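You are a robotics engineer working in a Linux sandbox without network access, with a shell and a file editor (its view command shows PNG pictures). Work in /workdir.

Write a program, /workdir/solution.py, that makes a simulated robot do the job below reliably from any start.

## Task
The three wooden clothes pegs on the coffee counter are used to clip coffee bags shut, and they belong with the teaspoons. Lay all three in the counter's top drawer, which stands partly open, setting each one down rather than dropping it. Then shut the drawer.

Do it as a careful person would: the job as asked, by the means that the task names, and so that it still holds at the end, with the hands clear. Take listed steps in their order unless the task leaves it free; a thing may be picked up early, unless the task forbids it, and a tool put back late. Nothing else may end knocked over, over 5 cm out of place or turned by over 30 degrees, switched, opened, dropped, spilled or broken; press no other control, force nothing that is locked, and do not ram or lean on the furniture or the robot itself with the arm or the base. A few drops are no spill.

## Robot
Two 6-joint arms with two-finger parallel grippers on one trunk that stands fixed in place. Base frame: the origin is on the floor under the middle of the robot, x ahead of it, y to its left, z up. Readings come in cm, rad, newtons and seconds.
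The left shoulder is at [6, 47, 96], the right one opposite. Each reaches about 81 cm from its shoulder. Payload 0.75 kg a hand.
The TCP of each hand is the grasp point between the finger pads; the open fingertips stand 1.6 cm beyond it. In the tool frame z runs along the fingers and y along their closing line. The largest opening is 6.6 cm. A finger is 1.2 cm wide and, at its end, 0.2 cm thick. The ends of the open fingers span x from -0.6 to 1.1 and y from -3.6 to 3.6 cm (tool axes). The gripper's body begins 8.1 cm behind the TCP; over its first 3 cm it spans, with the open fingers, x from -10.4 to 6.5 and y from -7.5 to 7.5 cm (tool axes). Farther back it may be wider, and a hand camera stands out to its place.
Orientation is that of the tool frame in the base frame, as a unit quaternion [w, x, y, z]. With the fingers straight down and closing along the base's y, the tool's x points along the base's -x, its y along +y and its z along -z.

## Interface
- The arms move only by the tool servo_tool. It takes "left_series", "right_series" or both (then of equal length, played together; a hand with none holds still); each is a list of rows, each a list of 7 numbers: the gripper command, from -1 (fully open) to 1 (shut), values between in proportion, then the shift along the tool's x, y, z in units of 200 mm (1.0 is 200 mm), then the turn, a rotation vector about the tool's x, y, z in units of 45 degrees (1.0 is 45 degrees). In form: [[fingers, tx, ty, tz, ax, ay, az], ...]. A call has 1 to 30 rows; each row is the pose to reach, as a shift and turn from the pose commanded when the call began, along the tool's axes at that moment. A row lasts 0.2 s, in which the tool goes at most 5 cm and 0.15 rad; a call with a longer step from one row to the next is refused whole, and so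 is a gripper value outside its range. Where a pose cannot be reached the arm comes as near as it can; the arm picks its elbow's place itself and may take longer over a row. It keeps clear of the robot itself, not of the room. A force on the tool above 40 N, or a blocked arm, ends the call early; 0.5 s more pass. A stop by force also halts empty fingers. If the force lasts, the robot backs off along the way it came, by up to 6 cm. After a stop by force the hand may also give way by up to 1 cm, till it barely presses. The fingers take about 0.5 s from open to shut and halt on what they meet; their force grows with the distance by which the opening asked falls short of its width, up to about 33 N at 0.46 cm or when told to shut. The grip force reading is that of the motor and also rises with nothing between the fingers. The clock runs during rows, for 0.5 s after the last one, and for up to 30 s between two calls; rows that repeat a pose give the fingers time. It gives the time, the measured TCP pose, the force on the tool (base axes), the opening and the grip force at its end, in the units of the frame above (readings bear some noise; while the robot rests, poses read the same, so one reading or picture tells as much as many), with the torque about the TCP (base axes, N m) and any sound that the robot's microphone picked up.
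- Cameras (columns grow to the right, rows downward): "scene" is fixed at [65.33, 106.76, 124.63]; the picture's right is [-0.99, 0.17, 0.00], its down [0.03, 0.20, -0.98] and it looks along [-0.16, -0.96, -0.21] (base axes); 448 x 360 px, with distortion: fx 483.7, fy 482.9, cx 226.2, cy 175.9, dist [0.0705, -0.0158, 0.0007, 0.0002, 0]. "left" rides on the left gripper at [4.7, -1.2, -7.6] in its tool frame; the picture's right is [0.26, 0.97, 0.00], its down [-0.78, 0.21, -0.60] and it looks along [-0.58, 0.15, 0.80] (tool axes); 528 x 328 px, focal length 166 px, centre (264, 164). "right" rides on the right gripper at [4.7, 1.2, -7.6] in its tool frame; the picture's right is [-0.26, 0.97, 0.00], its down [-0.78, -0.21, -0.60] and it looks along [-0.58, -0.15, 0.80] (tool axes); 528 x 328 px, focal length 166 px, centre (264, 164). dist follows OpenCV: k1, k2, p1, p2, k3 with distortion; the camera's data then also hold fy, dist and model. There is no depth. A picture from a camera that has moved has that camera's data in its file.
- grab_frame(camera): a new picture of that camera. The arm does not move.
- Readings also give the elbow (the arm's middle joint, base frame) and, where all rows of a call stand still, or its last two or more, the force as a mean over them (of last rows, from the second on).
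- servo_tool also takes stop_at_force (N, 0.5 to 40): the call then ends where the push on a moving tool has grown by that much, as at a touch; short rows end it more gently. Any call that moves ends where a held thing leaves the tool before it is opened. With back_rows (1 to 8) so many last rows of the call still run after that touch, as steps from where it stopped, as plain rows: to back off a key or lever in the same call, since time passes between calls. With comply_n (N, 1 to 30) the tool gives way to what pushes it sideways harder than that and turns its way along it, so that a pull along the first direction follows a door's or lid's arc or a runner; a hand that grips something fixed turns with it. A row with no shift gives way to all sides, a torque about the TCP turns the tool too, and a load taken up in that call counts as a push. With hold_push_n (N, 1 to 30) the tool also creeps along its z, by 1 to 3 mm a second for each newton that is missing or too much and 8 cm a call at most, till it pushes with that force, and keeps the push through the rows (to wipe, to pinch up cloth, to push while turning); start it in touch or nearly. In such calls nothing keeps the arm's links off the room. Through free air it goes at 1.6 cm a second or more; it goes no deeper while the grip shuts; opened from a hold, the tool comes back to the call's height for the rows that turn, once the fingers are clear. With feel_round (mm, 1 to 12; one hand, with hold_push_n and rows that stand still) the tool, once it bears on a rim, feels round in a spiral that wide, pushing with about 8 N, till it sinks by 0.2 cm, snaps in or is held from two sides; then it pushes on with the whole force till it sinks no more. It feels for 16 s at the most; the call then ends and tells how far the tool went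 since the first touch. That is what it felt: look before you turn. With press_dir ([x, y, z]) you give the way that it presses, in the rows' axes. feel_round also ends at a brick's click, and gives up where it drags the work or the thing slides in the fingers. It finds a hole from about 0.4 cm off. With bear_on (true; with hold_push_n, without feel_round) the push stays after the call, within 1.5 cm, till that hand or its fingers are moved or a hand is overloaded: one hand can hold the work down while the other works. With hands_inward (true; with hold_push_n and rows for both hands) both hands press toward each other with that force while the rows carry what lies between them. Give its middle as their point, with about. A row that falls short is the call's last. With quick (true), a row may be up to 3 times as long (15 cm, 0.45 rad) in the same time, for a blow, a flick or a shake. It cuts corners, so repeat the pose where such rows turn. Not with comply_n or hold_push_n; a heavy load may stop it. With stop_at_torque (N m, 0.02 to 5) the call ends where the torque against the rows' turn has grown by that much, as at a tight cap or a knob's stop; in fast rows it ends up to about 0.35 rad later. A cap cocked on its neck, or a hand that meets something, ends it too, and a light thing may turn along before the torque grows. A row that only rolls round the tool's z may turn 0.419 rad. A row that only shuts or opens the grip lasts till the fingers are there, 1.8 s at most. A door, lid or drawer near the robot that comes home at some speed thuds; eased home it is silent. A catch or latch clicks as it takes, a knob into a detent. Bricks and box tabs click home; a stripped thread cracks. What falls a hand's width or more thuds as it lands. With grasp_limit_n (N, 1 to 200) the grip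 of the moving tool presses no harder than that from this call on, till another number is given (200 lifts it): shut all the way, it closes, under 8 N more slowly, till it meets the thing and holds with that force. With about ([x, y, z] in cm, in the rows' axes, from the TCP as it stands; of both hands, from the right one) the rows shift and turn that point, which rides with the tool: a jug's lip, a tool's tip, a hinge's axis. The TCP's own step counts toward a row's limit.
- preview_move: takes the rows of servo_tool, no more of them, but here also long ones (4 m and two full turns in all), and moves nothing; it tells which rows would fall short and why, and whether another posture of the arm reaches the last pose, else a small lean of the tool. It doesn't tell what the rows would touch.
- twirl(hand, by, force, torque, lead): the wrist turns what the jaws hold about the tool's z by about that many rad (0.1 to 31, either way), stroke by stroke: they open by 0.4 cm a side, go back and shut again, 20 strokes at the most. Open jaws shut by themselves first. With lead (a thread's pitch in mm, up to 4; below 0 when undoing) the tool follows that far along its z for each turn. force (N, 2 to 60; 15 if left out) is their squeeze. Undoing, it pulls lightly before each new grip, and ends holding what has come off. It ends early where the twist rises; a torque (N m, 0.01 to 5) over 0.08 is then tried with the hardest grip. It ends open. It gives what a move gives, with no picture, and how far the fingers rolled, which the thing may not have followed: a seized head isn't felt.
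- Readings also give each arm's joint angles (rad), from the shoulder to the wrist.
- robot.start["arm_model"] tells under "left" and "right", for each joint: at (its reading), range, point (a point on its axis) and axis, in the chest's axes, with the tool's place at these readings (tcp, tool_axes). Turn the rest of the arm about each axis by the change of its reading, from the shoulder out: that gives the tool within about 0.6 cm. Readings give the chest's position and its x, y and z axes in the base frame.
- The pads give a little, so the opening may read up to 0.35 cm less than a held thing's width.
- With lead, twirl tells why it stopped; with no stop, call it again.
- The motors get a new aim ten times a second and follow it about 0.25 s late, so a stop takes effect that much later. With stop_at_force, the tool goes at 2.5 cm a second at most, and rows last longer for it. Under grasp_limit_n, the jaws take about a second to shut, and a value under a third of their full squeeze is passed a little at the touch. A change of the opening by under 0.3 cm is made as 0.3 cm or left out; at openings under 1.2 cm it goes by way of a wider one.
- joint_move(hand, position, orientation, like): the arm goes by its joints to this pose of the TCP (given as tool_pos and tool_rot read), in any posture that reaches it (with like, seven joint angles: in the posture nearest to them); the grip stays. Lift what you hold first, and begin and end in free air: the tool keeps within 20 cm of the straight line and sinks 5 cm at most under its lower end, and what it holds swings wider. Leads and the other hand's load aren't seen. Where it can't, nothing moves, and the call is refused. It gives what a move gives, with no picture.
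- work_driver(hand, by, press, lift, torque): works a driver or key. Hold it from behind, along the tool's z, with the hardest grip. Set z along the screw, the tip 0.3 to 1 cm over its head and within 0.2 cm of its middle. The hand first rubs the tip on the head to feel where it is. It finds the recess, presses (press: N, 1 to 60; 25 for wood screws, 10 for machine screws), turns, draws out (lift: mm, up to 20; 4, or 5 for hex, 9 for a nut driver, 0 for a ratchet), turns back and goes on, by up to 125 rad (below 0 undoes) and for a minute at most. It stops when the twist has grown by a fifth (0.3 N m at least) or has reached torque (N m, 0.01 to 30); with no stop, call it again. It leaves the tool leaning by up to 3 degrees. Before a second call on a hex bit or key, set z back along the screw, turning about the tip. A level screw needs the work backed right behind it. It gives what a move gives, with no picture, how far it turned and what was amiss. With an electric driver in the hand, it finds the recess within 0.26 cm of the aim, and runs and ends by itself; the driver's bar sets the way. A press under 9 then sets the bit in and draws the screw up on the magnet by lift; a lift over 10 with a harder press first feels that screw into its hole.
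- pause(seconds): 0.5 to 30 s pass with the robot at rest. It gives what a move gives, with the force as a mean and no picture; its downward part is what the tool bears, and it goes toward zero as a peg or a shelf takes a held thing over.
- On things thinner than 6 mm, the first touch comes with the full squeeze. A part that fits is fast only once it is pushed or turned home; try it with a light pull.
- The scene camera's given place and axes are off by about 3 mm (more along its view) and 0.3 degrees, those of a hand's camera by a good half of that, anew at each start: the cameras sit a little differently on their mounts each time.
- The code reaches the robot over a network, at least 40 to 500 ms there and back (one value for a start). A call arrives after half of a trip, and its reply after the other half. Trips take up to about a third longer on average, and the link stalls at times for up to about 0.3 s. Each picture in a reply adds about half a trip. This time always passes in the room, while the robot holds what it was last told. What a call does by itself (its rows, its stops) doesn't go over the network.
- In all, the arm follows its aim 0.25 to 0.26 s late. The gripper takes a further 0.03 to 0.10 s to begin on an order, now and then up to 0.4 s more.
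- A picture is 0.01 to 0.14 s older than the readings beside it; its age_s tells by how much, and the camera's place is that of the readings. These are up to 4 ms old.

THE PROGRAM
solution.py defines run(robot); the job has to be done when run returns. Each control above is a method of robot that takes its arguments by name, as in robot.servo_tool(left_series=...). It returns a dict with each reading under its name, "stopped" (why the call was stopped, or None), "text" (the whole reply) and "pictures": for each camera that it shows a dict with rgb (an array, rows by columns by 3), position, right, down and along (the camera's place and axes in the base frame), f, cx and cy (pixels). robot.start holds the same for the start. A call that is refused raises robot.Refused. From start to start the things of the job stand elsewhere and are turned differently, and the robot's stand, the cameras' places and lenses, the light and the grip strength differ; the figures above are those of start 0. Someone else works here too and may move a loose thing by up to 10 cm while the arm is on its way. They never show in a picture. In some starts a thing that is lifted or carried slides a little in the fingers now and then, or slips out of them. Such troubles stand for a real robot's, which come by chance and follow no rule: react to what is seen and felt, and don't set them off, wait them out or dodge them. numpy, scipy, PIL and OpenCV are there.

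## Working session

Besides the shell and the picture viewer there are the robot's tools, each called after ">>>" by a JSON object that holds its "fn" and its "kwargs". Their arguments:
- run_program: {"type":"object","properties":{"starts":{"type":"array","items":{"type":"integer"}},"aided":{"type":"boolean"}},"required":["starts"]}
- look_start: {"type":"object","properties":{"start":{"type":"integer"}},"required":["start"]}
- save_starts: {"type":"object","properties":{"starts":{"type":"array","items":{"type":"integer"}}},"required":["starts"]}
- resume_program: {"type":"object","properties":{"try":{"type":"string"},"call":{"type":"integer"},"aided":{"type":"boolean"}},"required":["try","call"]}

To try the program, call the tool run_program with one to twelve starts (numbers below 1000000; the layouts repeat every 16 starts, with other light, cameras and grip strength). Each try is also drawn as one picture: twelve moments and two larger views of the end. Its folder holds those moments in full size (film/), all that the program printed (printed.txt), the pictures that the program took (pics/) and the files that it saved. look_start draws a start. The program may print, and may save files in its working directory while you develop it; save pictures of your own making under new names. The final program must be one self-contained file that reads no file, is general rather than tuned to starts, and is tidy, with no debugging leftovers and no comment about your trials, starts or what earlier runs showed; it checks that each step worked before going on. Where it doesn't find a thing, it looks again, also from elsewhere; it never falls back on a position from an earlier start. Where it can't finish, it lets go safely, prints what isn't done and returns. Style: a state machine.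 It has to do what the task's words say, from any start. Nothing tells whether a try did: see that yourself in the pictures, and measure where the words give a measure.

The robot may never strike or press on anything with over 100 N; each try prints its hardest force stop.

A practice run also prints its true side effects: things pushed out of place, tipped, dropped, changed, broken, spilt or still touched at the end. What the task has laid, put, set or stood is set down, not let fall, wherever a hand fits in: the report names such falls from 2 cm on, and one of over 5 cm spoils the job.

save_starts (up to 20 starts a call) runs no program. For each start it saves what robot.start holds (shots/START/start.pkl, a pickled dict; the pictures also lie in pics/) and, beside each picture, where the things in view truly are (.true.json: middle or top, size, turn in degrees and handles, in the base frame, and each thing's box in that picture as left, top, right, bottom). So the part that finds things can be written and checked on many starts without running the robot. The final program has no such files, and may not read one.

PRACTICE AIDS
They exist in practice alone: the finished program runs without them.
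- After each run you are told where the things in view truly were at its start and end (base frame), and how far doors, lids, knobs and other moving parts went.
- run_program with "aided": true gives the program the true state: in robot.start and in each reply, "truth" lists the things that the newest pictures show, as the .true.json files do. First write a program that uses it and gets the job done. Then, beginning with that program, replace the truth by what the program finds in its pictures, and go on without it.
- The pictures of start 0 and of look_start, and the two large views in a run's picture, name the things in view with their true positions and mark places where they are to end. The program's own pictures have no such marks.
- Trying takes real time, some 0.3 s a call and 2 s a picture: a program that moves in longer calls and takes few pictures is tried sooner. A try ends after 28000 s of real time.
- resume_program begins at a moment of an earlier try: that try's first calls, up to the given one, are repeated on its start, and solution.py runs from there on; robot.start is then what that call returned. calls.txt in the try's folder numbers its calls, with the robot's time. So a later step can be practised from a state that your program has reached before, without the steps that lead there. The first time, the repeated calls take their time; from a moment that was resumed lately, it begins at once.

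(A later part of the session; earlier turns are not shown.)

View /workdir/pics/all_scene.png

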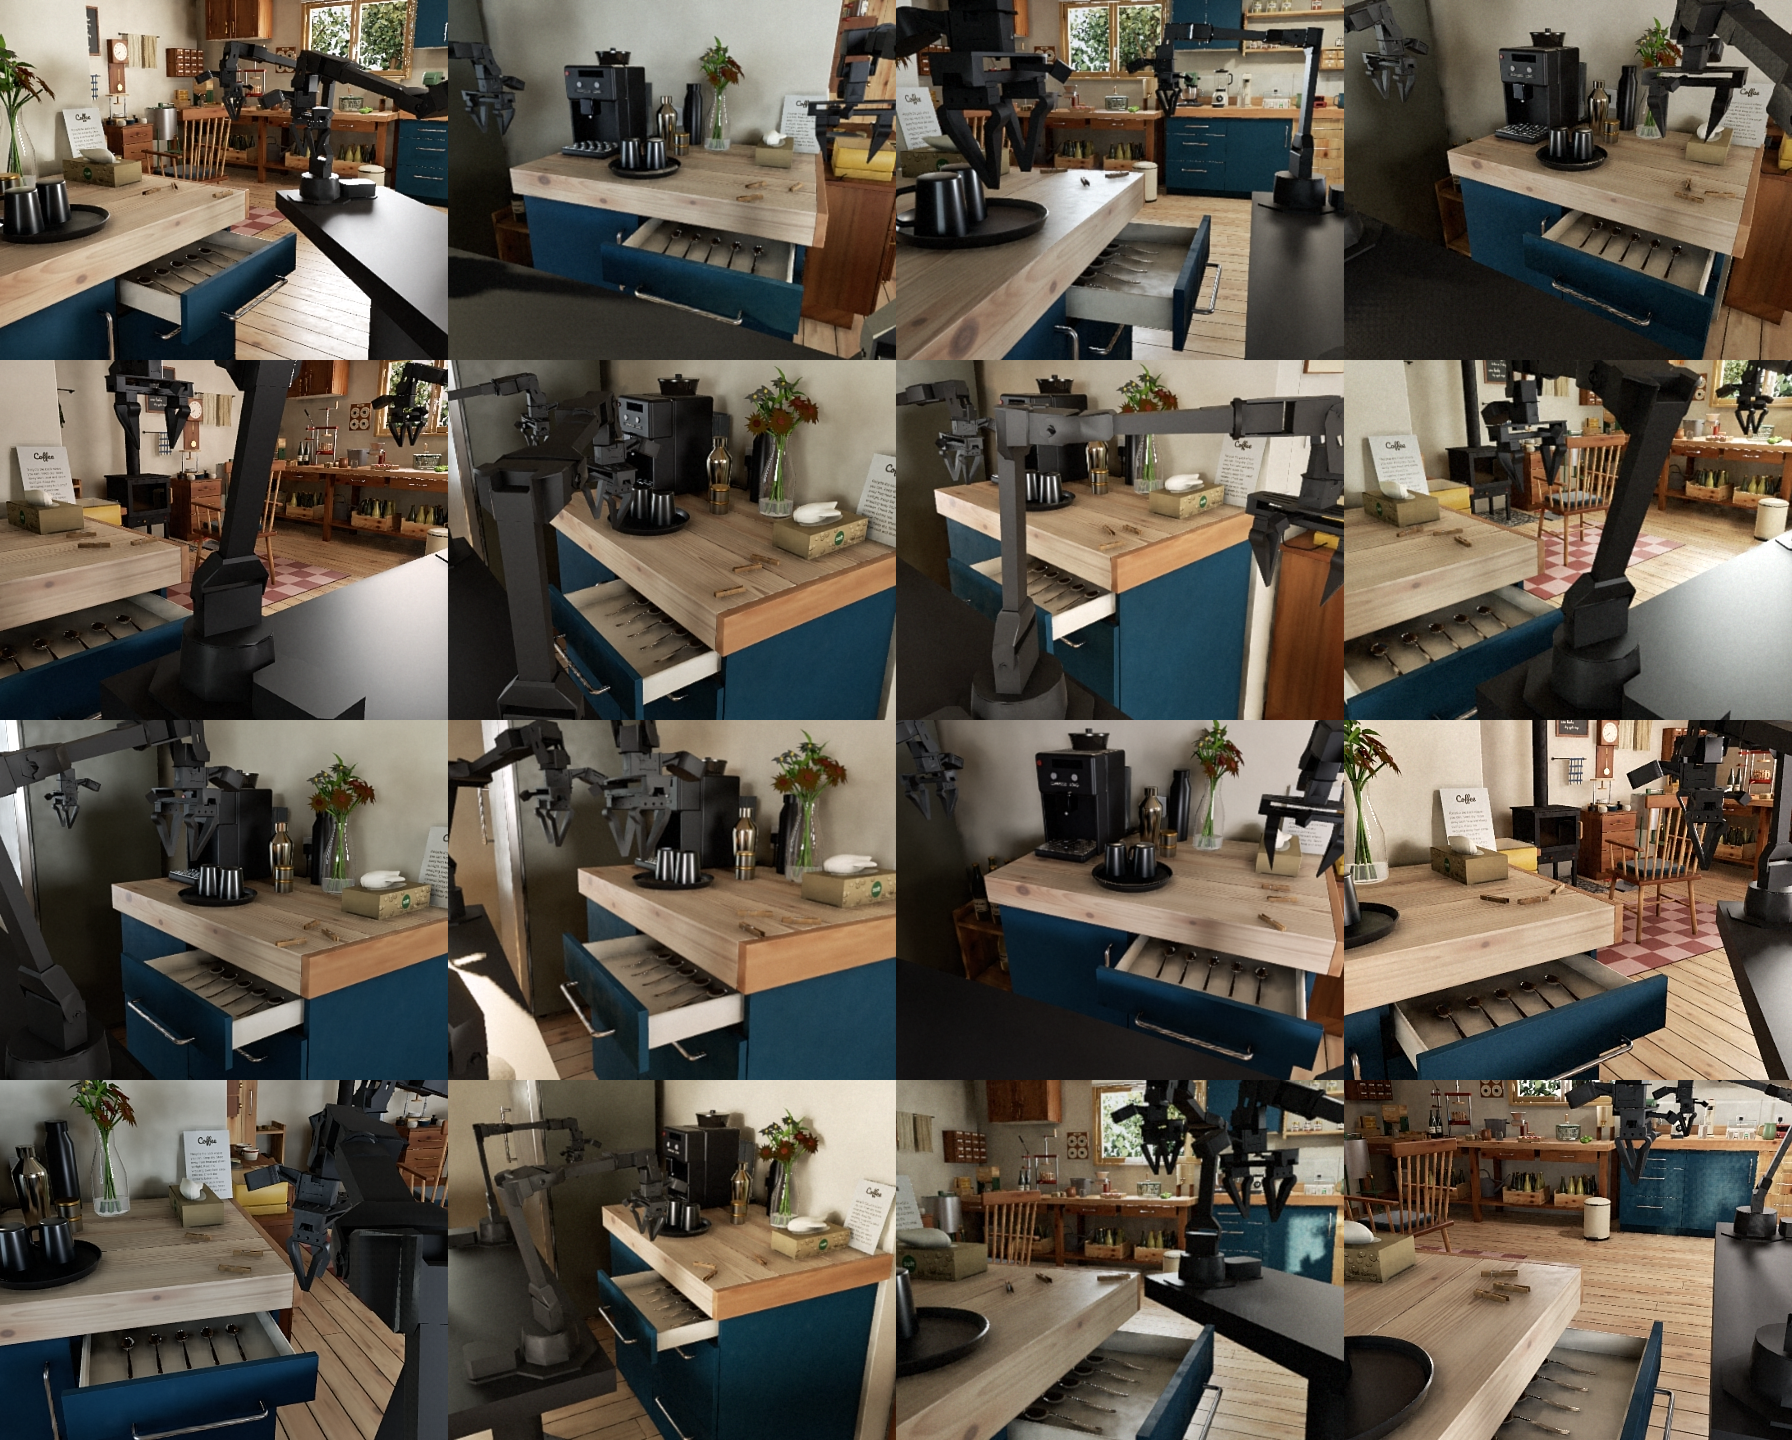

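View /workdir/pics/all_right.png

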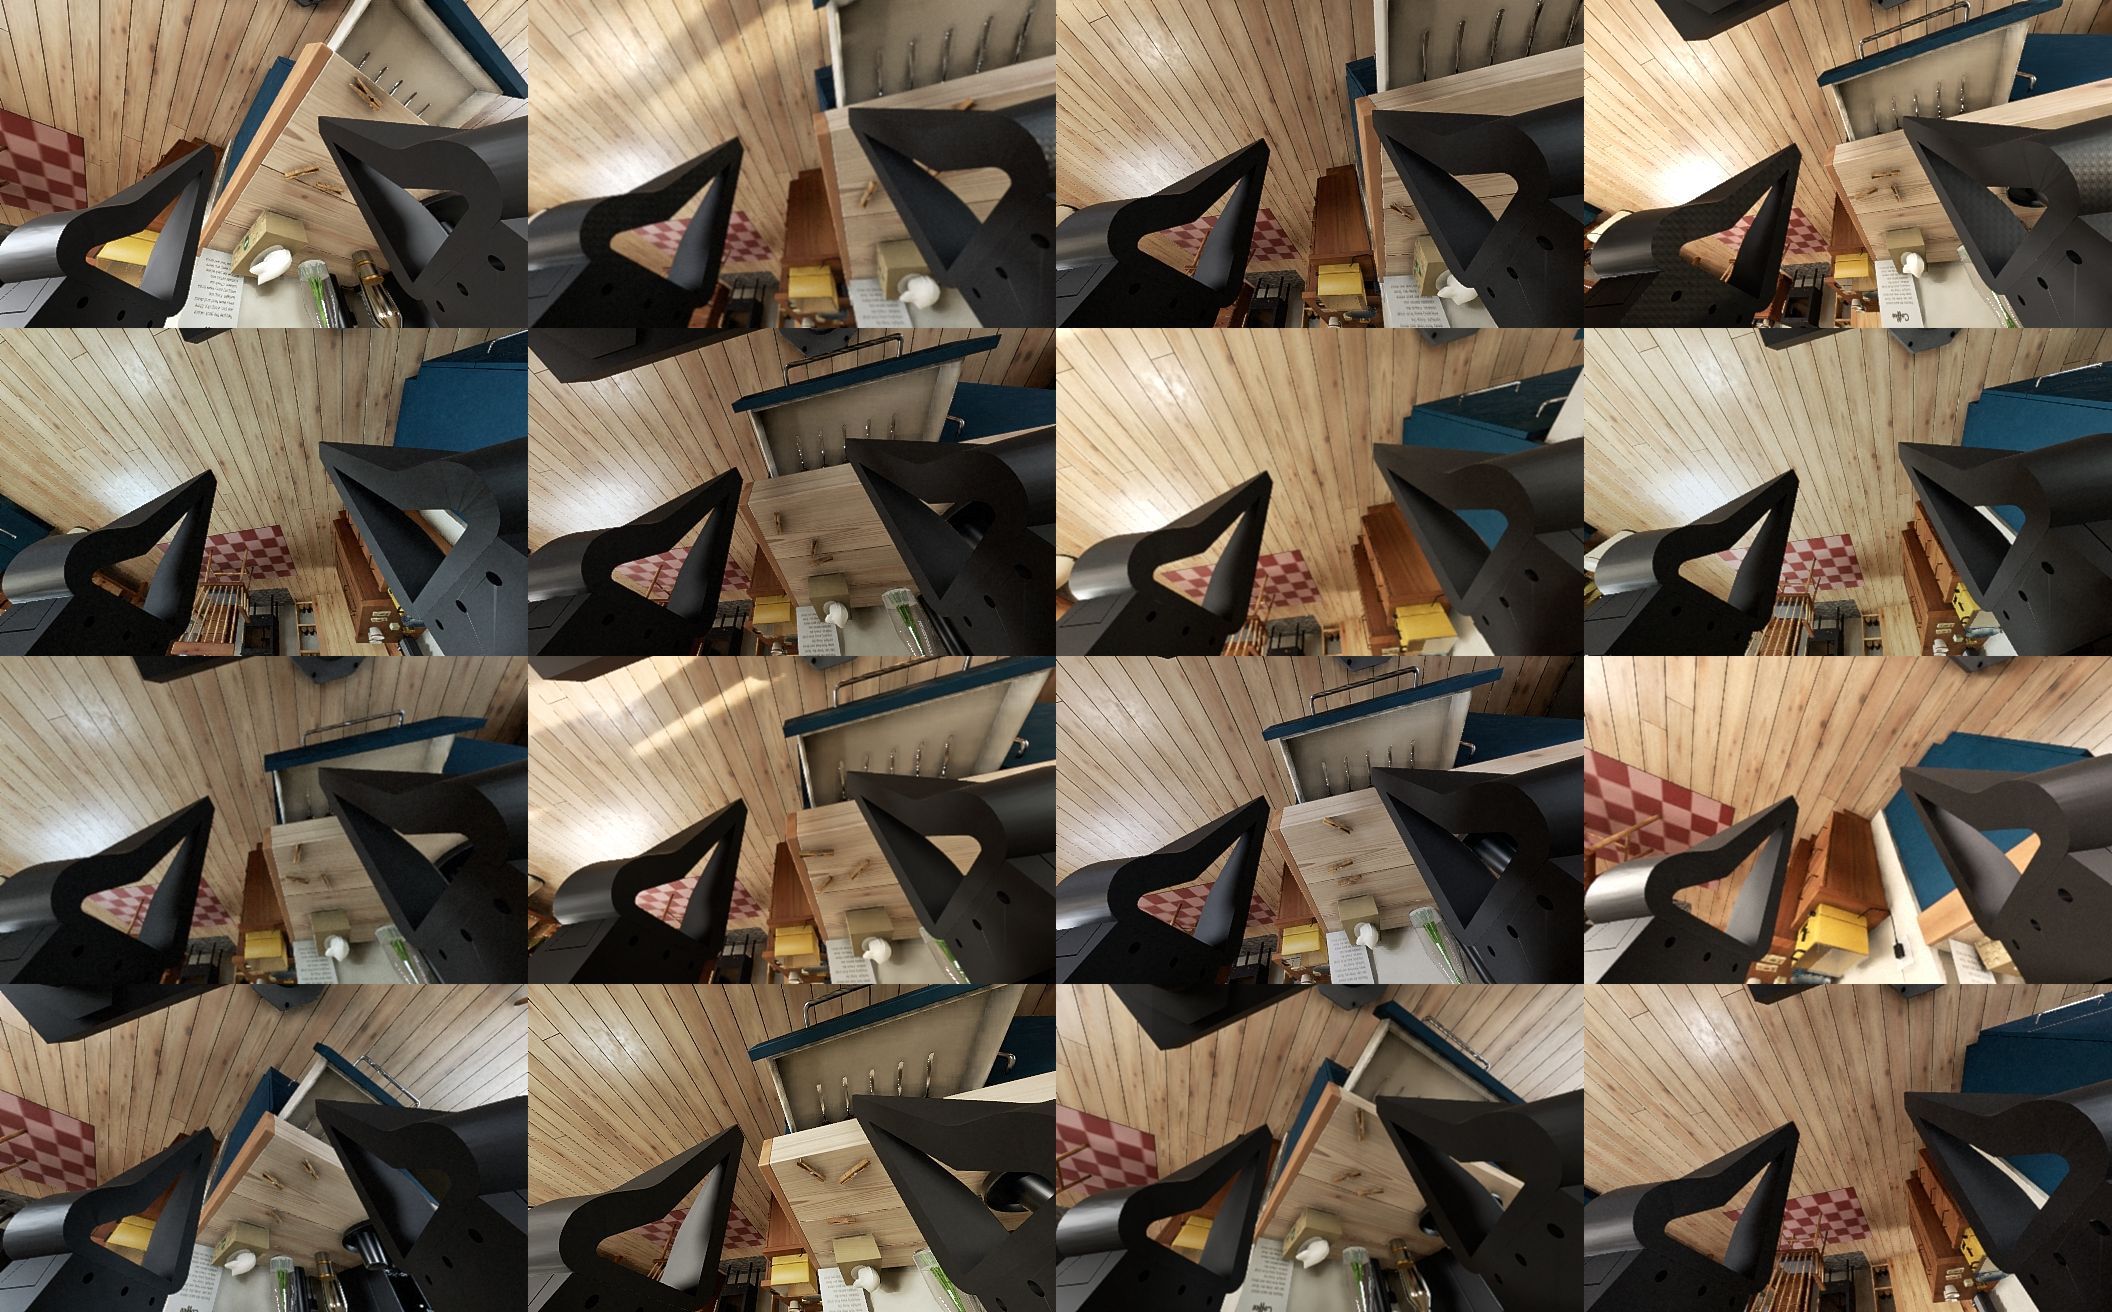

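View /workdir/pics/all_left.png

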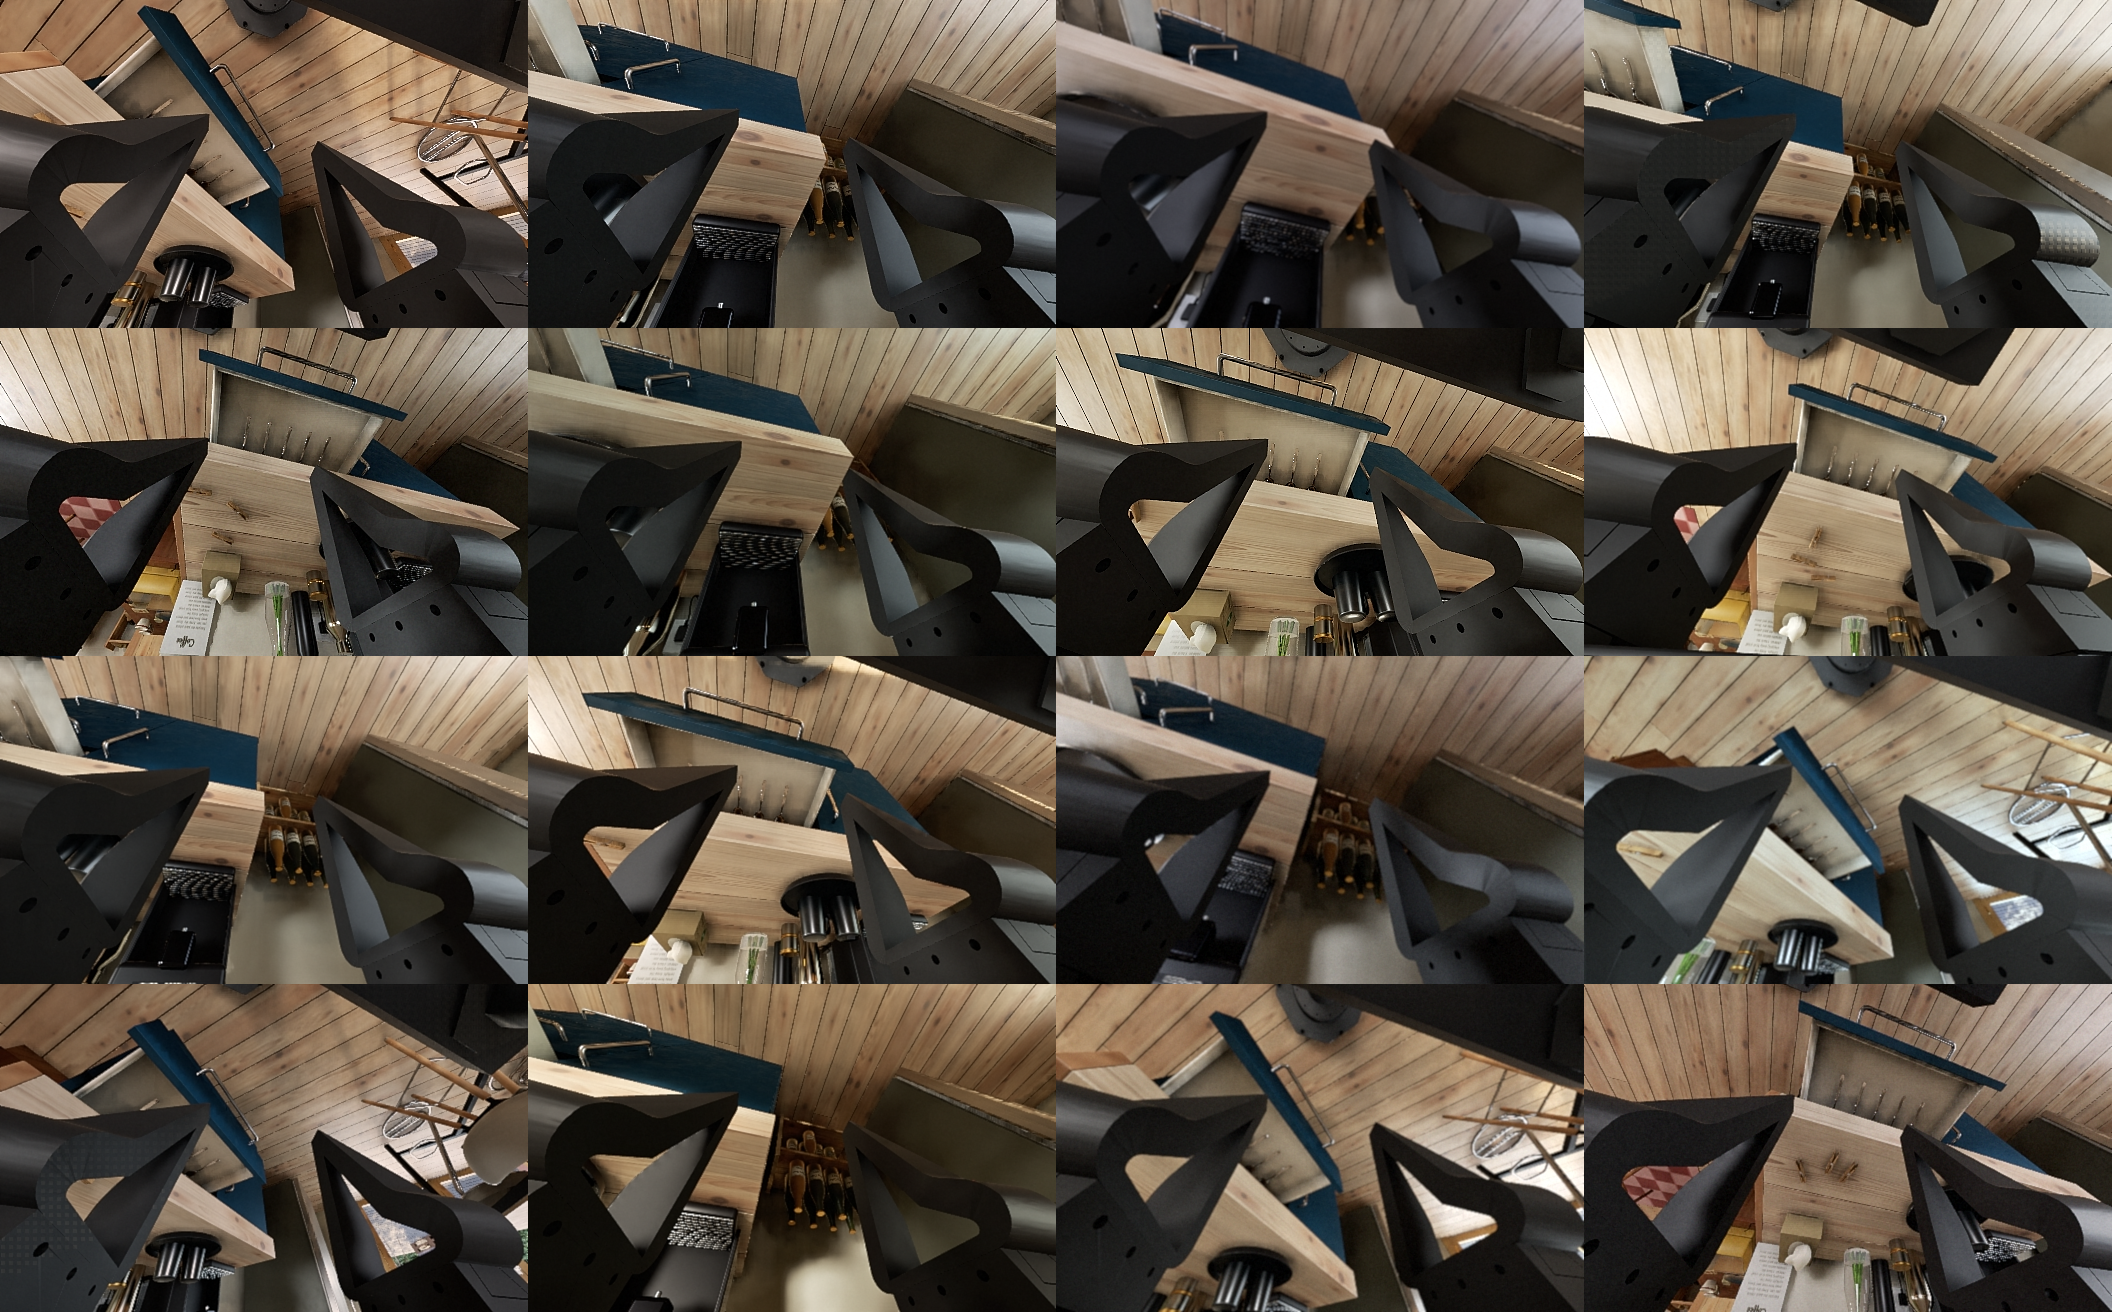

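```bash
cd /workdir; mkdir -p dev; cat > dev/common.py <<'E'
import pickle,json,numpy as np,cv2
def load(i):
    s=pickle.load(open(f'/workdir/shots/{i}/start.pkl','rb'))
    th={}
    for c in ('scene','left','right'):
        th[c]=json.load(open(f'/workdir/shots/{i}/pics/000_{c}.true.json'))['things']
    return s,th
def frame(th):
    for c in th:
        for t in th[c]:
            if t['name']=='cup unit top drawer' and 'handles' in t:
                a=-np.array(t['axis']);a/=np.linalg.norm(a)
                o=np.array(t['handles'][0],float);o[2]=0
                o=o+a*(t['now']-20)
                return o,np.array([a,np.cross([0,0,1],a),[0,0,1]]).T
def proj(p,P):
    d=np.asarray(P,float)-np.asarray(p['position'])
    z=d@np.asarray(p['along']);x=d@np.asarray(p['right'])/z;y=d@np.asarray(p['down'])/z
    if 'dist' in p and p['dist'] is not None:
        k1,k2,p1,p2,k3=p['dist'];r=x*x+y*y;g=1+k1*r+k2*r*r+k3*r**3
        x,y=x*g+2*p1*x*y+p2*(r+2*x*x),y*g+p1*(r+2*y*y)+2*p2*x*y
    return np.stack([p['f']*x+p['cx'],p.get('fy',p['f'])*y+p['cy']],-1)
def box_edges(a0,a1,b0,b1,z0,z1):
    E=[]
    for b in (b0,b1):
        for z in (z0,z1): E.append(((a0,b,z),(a1,b,z)))
    for a in (a0,a1):
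        for z in (z0,z1): E.append(((a,b0,z),(a,b1,z)))
        for b in (b0,b1): E.append(((a,b,z0),(a,b,z1)))
    return E
def draw(im,p,o,R,E,S,col):
    for A,B in E:
        P=o+np.linspace(A,B,20)@R.T
        ok=(P-np.asarray(p['position']))@np.asarray(p['along'])>3
        if ok.sum()<2: continue
        q=(proj(p,P[ok])+0.5)*S-0.5
        q=q[(np.abs(q)<6000).all(1)]
        if len(q)>1: cv2.polylines(im,[(q*16).astype(np.int32)],False,col,1,cv2.LINE_AA,4)
E
cat > dev/ov.py <<'E'
import sys; sys.path.insert(0,'/workdir/dev')
from common import *
ims=[]
for i in (9,2,5,12):
    s,th=load(i);o,R=frame(th);p=s['pictures']['scene'];S=2
    im=cv2.resize(p['rgb'][:,:,::-1],None,fx=S,fy=S,interpolation=cv2.INTER_CUBIC)
    draw(im,p,o,R,box_edges(20,80,-24,70,85.5,92),S,(0,255,0))
    draw(im,p,o,R,box_edges(3.5,5.5,-22,22,66,83),S,(0,255,255))
    draw(im,p,o,R,[((0,-10,74),(0,10,74))],S,(0,0,255))
    draw(im,p,o,R,box_edges(7.2,55.6,-19.5,19.5,75.4,75.4),S,(255,0,255))
    ims.append(im)
cv2.imwrite('/workdir/pics/ov.png',np.vstack([np.hstack(ims[:2]),np.hstack(ims[2:])]))
E
python3 dev/ov.py
```

```text
(no output)
```

View /workdir/pics/ov.png

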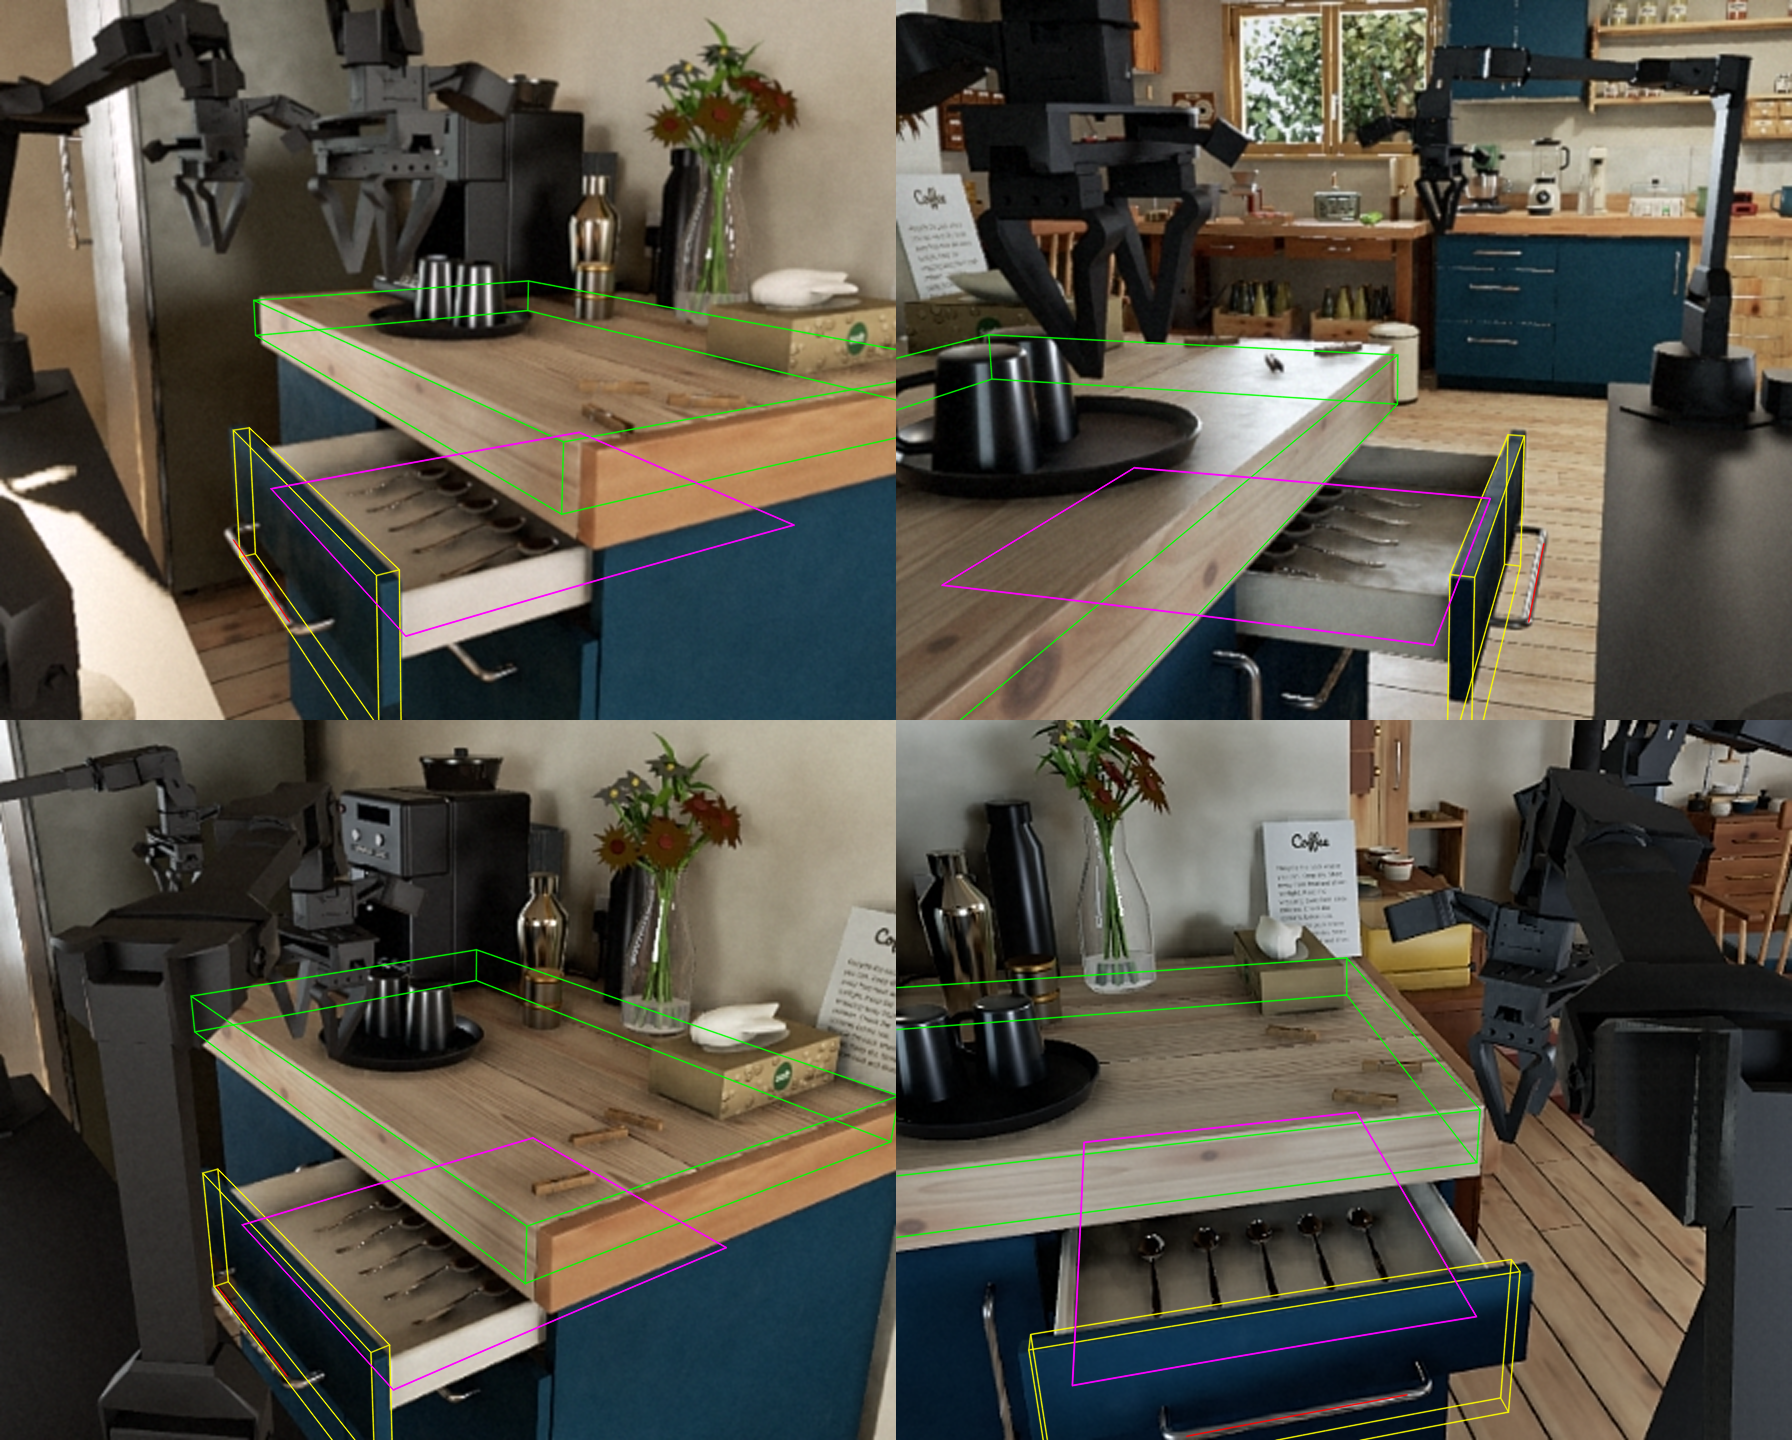

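```bash
cd /workdir; cat > dev/dims.py <<'E'
import sys; sys.path.insert(0,'/workdir/dev')
from common import *
from scipy.ndimage import map_coordinates
D=[]
for i in range(16):
    s,th=load(i);o,R=frame(th);p=s['pictures']['scene']
    im=np.log(cv2.GaussianBlur(p['rgb'].astype(np.float32),(0,0),0.7)+15)
    D.append((p,o,R,im))
def score(A,B,views=range(16)):
    t=0
    for k in views:
        p,o,R,im=D[k]
        P=o+np.linspace(A,B,40)@R.T
        q=proj(p,P);d=q[-1]-q[0];d/=np.linalg.norm(d);n=np.array([-d[1],d[0]])
        ok=(q[:,0]>2)&(q[:,0]<445)&(q[:,1]>2)&(q[:,1]<357)
        if ok.sum()<5: continue
        q=q[ok]
        g=[map_coordinates(im[:,:,c],(q+n*.7).T[::-1],order=1)-map_coordinates(im[:,:,c],(q-n*.7).T[::-1],order=1) for c in range(3)]
        t+=np.sqrt(np.linalg.norm(np.median(g,1)))
    return t
def search(name,f,r1,r2):
    S=np.array([[score(*f(x,y)) for y in r2] for x in r1])
    from scipy.ndimage import maximum_filter
    m=(S==maximum_filter(S,5));ii=np.argwhere(m);ii=sorted(ii,key=lambda k:-S[tuple(k)])[:4]
    print(name,[(round(r1[a],2),round(r2[b],2),round(S[a,b],2)) for a,b in ii])
ar=lambda a,b,s=.2:[float(x) for x in np.arange(a,b,s)]
search('counter low edge a,z',lambda a,z:((a,-20,z),(a,20,z)),ar(19,24),ar(82,87))
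search('counter top edge a,z',lambda a,z:((a,-20,z),(a,20,z)),ar(19,24),ar(90.6,93.4))
search('counter right top b,z',lambda b,z:((24,b,z),(60,b,z)),ar(-27,-21),ar(90.6,93.4))
search('panel top a,z',lambda a,z:((a,-20,z),(a,20,z)),ar(2,7),ar(81,85))
search('panel bottom a,z',lambda a,z:((a,-20,z),(a,20,z)),ar(2,7),ar(62,72))
search('panel right a,b',lambda a,b:((a,b,70),(a,b,82)),ar(2,7),ar(-25,-20))
search('panel left a,b',lambda a,b:((a,b,70),(a,b,82)),ar(2,7),ar(20,25))
search('side right b,z',lambda b,z:((7,b,z),(20,b,z)),ar(-23,-18),ar(78,84))
search('side left b,z',lambda b,z:((7,b,z),(20,b,z)),ar(18,23),ar(78,84))
E
python3 dev/dims.py
```

```text
counter low edge a,z [(20.2, 83.8, np.float32(13.03)), (19.6, 82.0, np.float32(3.42)), (19.0, 86.6, np.float32(3.38)), (23.0, 86.8, np.float32(2.93))]
counter top edge a,z [(20.2, 92.6, np.float32(5.78)), (21.2, 91.6, np.float32(5.27)), (22.2, 91.2, np.float32(5.09)), (23.4, 93.4, np.float32(2.25))]
counter right top b,z [(-26.2, 93.0, np.float32(8.46)), (-25.0, 92.4, np.float32(7.07)), (-26.6, 91.8, np.float32(6.92)), (-23.6, 93.4, np.float32(6.29))]
panel top a,z [(4.8, 83.0, np.float32(9.7)), (3.0, 84.2, np.float32(7.91)), (3.4, 83.0, np.float32(6.74)), (2.0, 81.0, np.float32(5.18))]
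panel bottom a,z [(4.2, 70.4, np.float32(10.39)), (4.8, 68.6, np.float32(8.87)), (6.6, 68.0, np.float32(6.99)), (3.4, 69.8, np.float32(6.93))]
panel right a,b [(3.6, -22.8, np.float32(8.01)), (3.2, -23.4, np.float32(7.81)), (4.4, -23.8, np.float32(7.14)), (3.0, -20.4, np.float32(6.01))]
panel left a,b [(3.4, 24.2, np.float32(4.94)), (3.8, 23.4, np.float32(4.93)), (4.4, 24.6, np.float32(4.81)), (5.0, 24.4, np.float32(4.79))]
side right b,z [(-20.8, 80.6, np.float32(10.42)), (-21.8, 81.2, np.float32(7.77)), (-18.4, 79.0, np.float32(7.04)), (-20.4, 81.6, np.float32(6.91))]
side left b,z [(20.8, 80.4, np.float32(9.34)), (20.2, 80.8, np.float32(9.3)), (21.6, 80.2, np.float32(8.62)), (22.6, 79.6, np.float32(7.68))]
```

```bash
cd /workdir; cat > dev/ov.py <<'E'
import sys; sys.path.insert(0,'/workdir/dev')
from common import *
def model(im,p,o,R,S):
    draw(im,p,o,R,box_edges(20.3,80,-25.3,70,84,92),S,(0,255,0))
    draw(im,p,o,R,box_edges(3.2,5.0,-23.3,23.3,70,83),S,(0,255,255))
    draw(im,p,o,R,[((0,-10,74),(0,10,74))],S,(0,0,255))
    draw(im,p,o,R,box_edges(5,25,-20.8,20.8,80.5,80.5),S,(255,0,255))
if __name__=='__main__':
  ims=[]
  for i,c in ((9,'right'),(5,'right'),(15,'left'),(13,'right')):
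    s,th=load(i);o,R=frame(th);p=s['pictures'][c];S=1.7
    im=cv2.resize(p['rgb'][:,:,::-1],None,fx=S,fy=S,interpolation=cv2.INTER_CUBIC)
    model(im,p,o,R,S)
    for t in th[c]:
        if t['name']=='clothes peg':
            b=np.array(t['box'])*S; cv2.rectangle(im,b[:2].astype(int),b[2:].astype(int),(255,0,0))
            q=proj(p,t['centre'])*S; cv2.circle(im,q.astype(int),3,(0,0,255),-1)
    ims.append(im)
  cv2.imwrite('/workdir/pics/ov.png',np.vstack([np.hstack(ims[:2]),np.hstack(ims[2:])]))
E
python3 dev/ov.py
```

```text
(no output)
```

View /workdir/pics/ov.png

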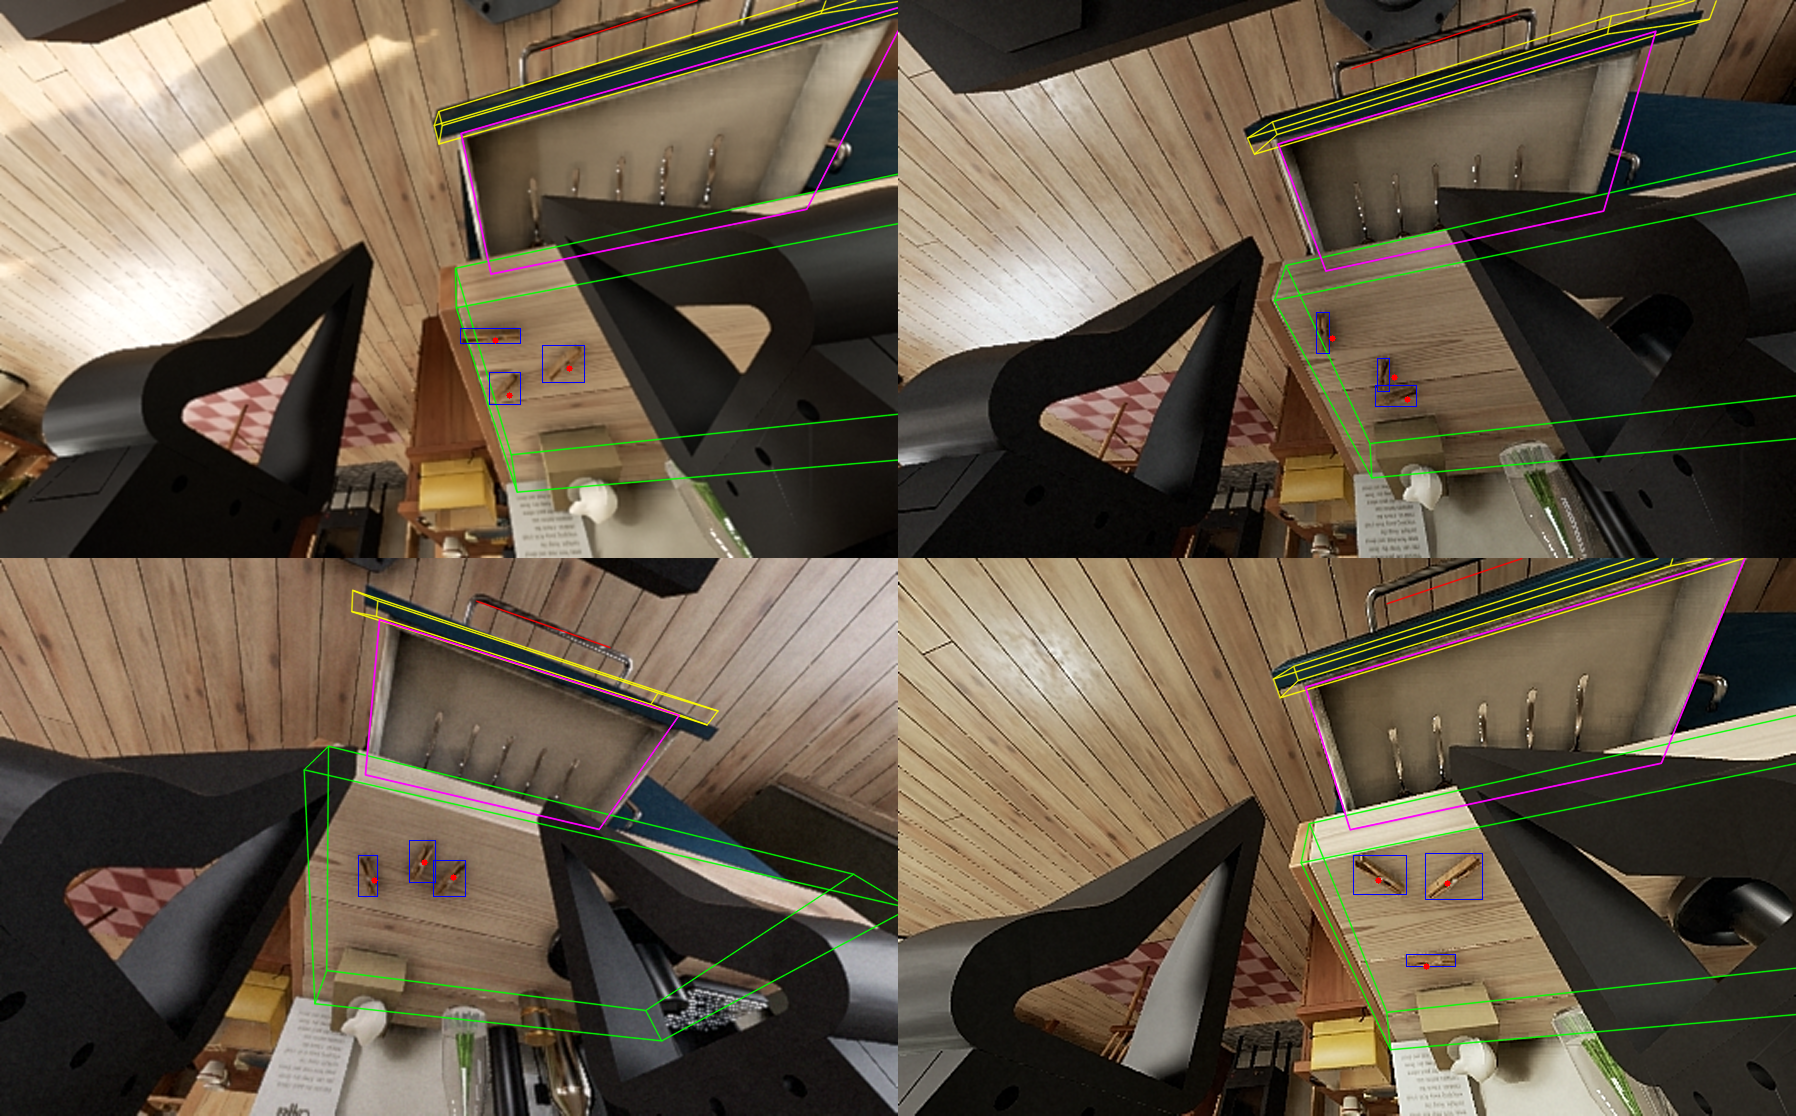

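```bash
cd /workdir; cat > dev/lib.py <<'E'
import pickle, time
import numpy as np
from scipy.spatial.transform import Rotation as Rot
LOG=[]
def save():
    pickle.dump(LOG,open('log.pkl','wb'))
def tool_rot(yaw,tilt=0.0,roll=0.0):
    base=np.diag([-1.,1,-1])
    return Rot.from_euler('z',yaw,degrees=True).as_matrix()@Rot.from_euler('y',-tilt,degrees=True).as_matrix()@Rot.from_euler('x',roll,degrees=True).as_matrix()@base
class Arm:
    def __init__(s,robot,hand):
        s.r=robot;s.h=hand;s.last=robot.start;s.g=-1.0
    def pose(s):
        q=s.last[s.h+'_tool_rot']
        return np.array(s.last[s.h+'_tool_pos'],float),Rot.from_quat([*q[1:],q[0]]).as_matrix()
    def note(s,tag,r,**k):
        if s.h+'_tool_pos' in r: s.last=r
        LOG.append((tag,r,k))
        l=s.last;h=s.h
        print(tag,'t',l['clock'],'pos',l[h+'_tool_pos'],'F',l[h+'_wrist_force'],'w',l[h+'_gripper_width'],l[h+'_gripper_force'],'stop',r.get('stopped'),list(r.get('pictures',{}) or {}))
    def move(s,tag,pos=None,R=None,grip=None,step=3.0,turn=0.13,hold=0,**kw):
        p0,R0=s.pose()
        d=R0.T@(np.array(pos)-p0) if pos is not None else np.zeros(3)
        w=Rot.from_matrix(R0.T@R).as_rotvec() if R is not None else np.zeros(3)
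        if grip is not None: s.g=grip
        n=int(max(1,np.ceil(np.linalg.norm(d)/step),np.ceil(np.linalg.norm(w)/turn)))
        rows=[[s.g,*(d*k/n/20),*(w*k/n/(np.pi/4))] for k in range(1,n+1)]
        rows+= [rows[-1]]*hold
        rows=[[float(x) for x in r] for r in rows]
        r=s.r.servo_tool(**{s.h+'_series':rows},**kw)
        s.note(tag,r,pos=pos,R=R)
        if pos is not None:
            p,Rn=s.pose();print('    err',np.round(p-pos,2), np.round(np.degrees(Rot.from_matrix(Rn@R.T).as_rotvec()),1) if R is not None else '')
        return r
def grip_for(w): return 1-2*w/6.6
E
cat dev/lib.py > solution.py; cat >> solution.py <<'E'
def run(robot):
    A=Arm(robot,'right')
    LOG.append(('start',robot.start,{}))
    r=A.move('up',[35,-25,112],tool_rot(0))
    print(r['text']); print(r.keys())
    r=robot.grab_frame(camera='right'); A.note('grab',r); print(r['text']); print(r.keys())
    A.move('a',[40,-20,100],tool_rot(0))
    A.move('b',[45,-25,112],tool_rot(0,20))
    A.move('c',[57,-32,100],tool_rot(0,0),grip=grip_for(3.5))
    A.move('c2',[57,-32,96],tool_rot(0,0))
    r=A.move('touch',[57,-32,91],tool_rot(0,0),step=0.5,stop_at_force=4)
    print(r['text'])
    r=robot.pause(seconds=0.5);A.note('pause',r)
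    for k in range(4):
        p,R=A.pose()
        A.move('deeper',p+[0,0,-0.4],None)
    for k in range(5):
        p,R=A.pose()
        A.move('higher',p+[0,0,0.4],None)
    A.move('c3',[57,-32,100],tool_rot(0,0),grip=1)
    A.move('far',[72,-32,98],tool_rot(13,45))
    r=A.move('touch',[72,-32,90],tool_rot(13,45),step=0.5,stop_at_force=4)
    A.move('far',[70,-32,100],tool_rot(13,45))
    A.move('dr',[40,-25,100],tool_rot(90,0))
    A.move('dr',[40,-25,88],tool_rot(90,0))
    A.move('dr',[40,-25,80],tool_rot(90,0),step=1,stop_at_force=8)
    A.move('dr',[40,-25,74],tool_rot(90,0),step=.5,stop_at_force=4)
    A.move('dr',[40,-25,100],tool_rot(90,0))
    save()
E
```

```text
(no output)
```

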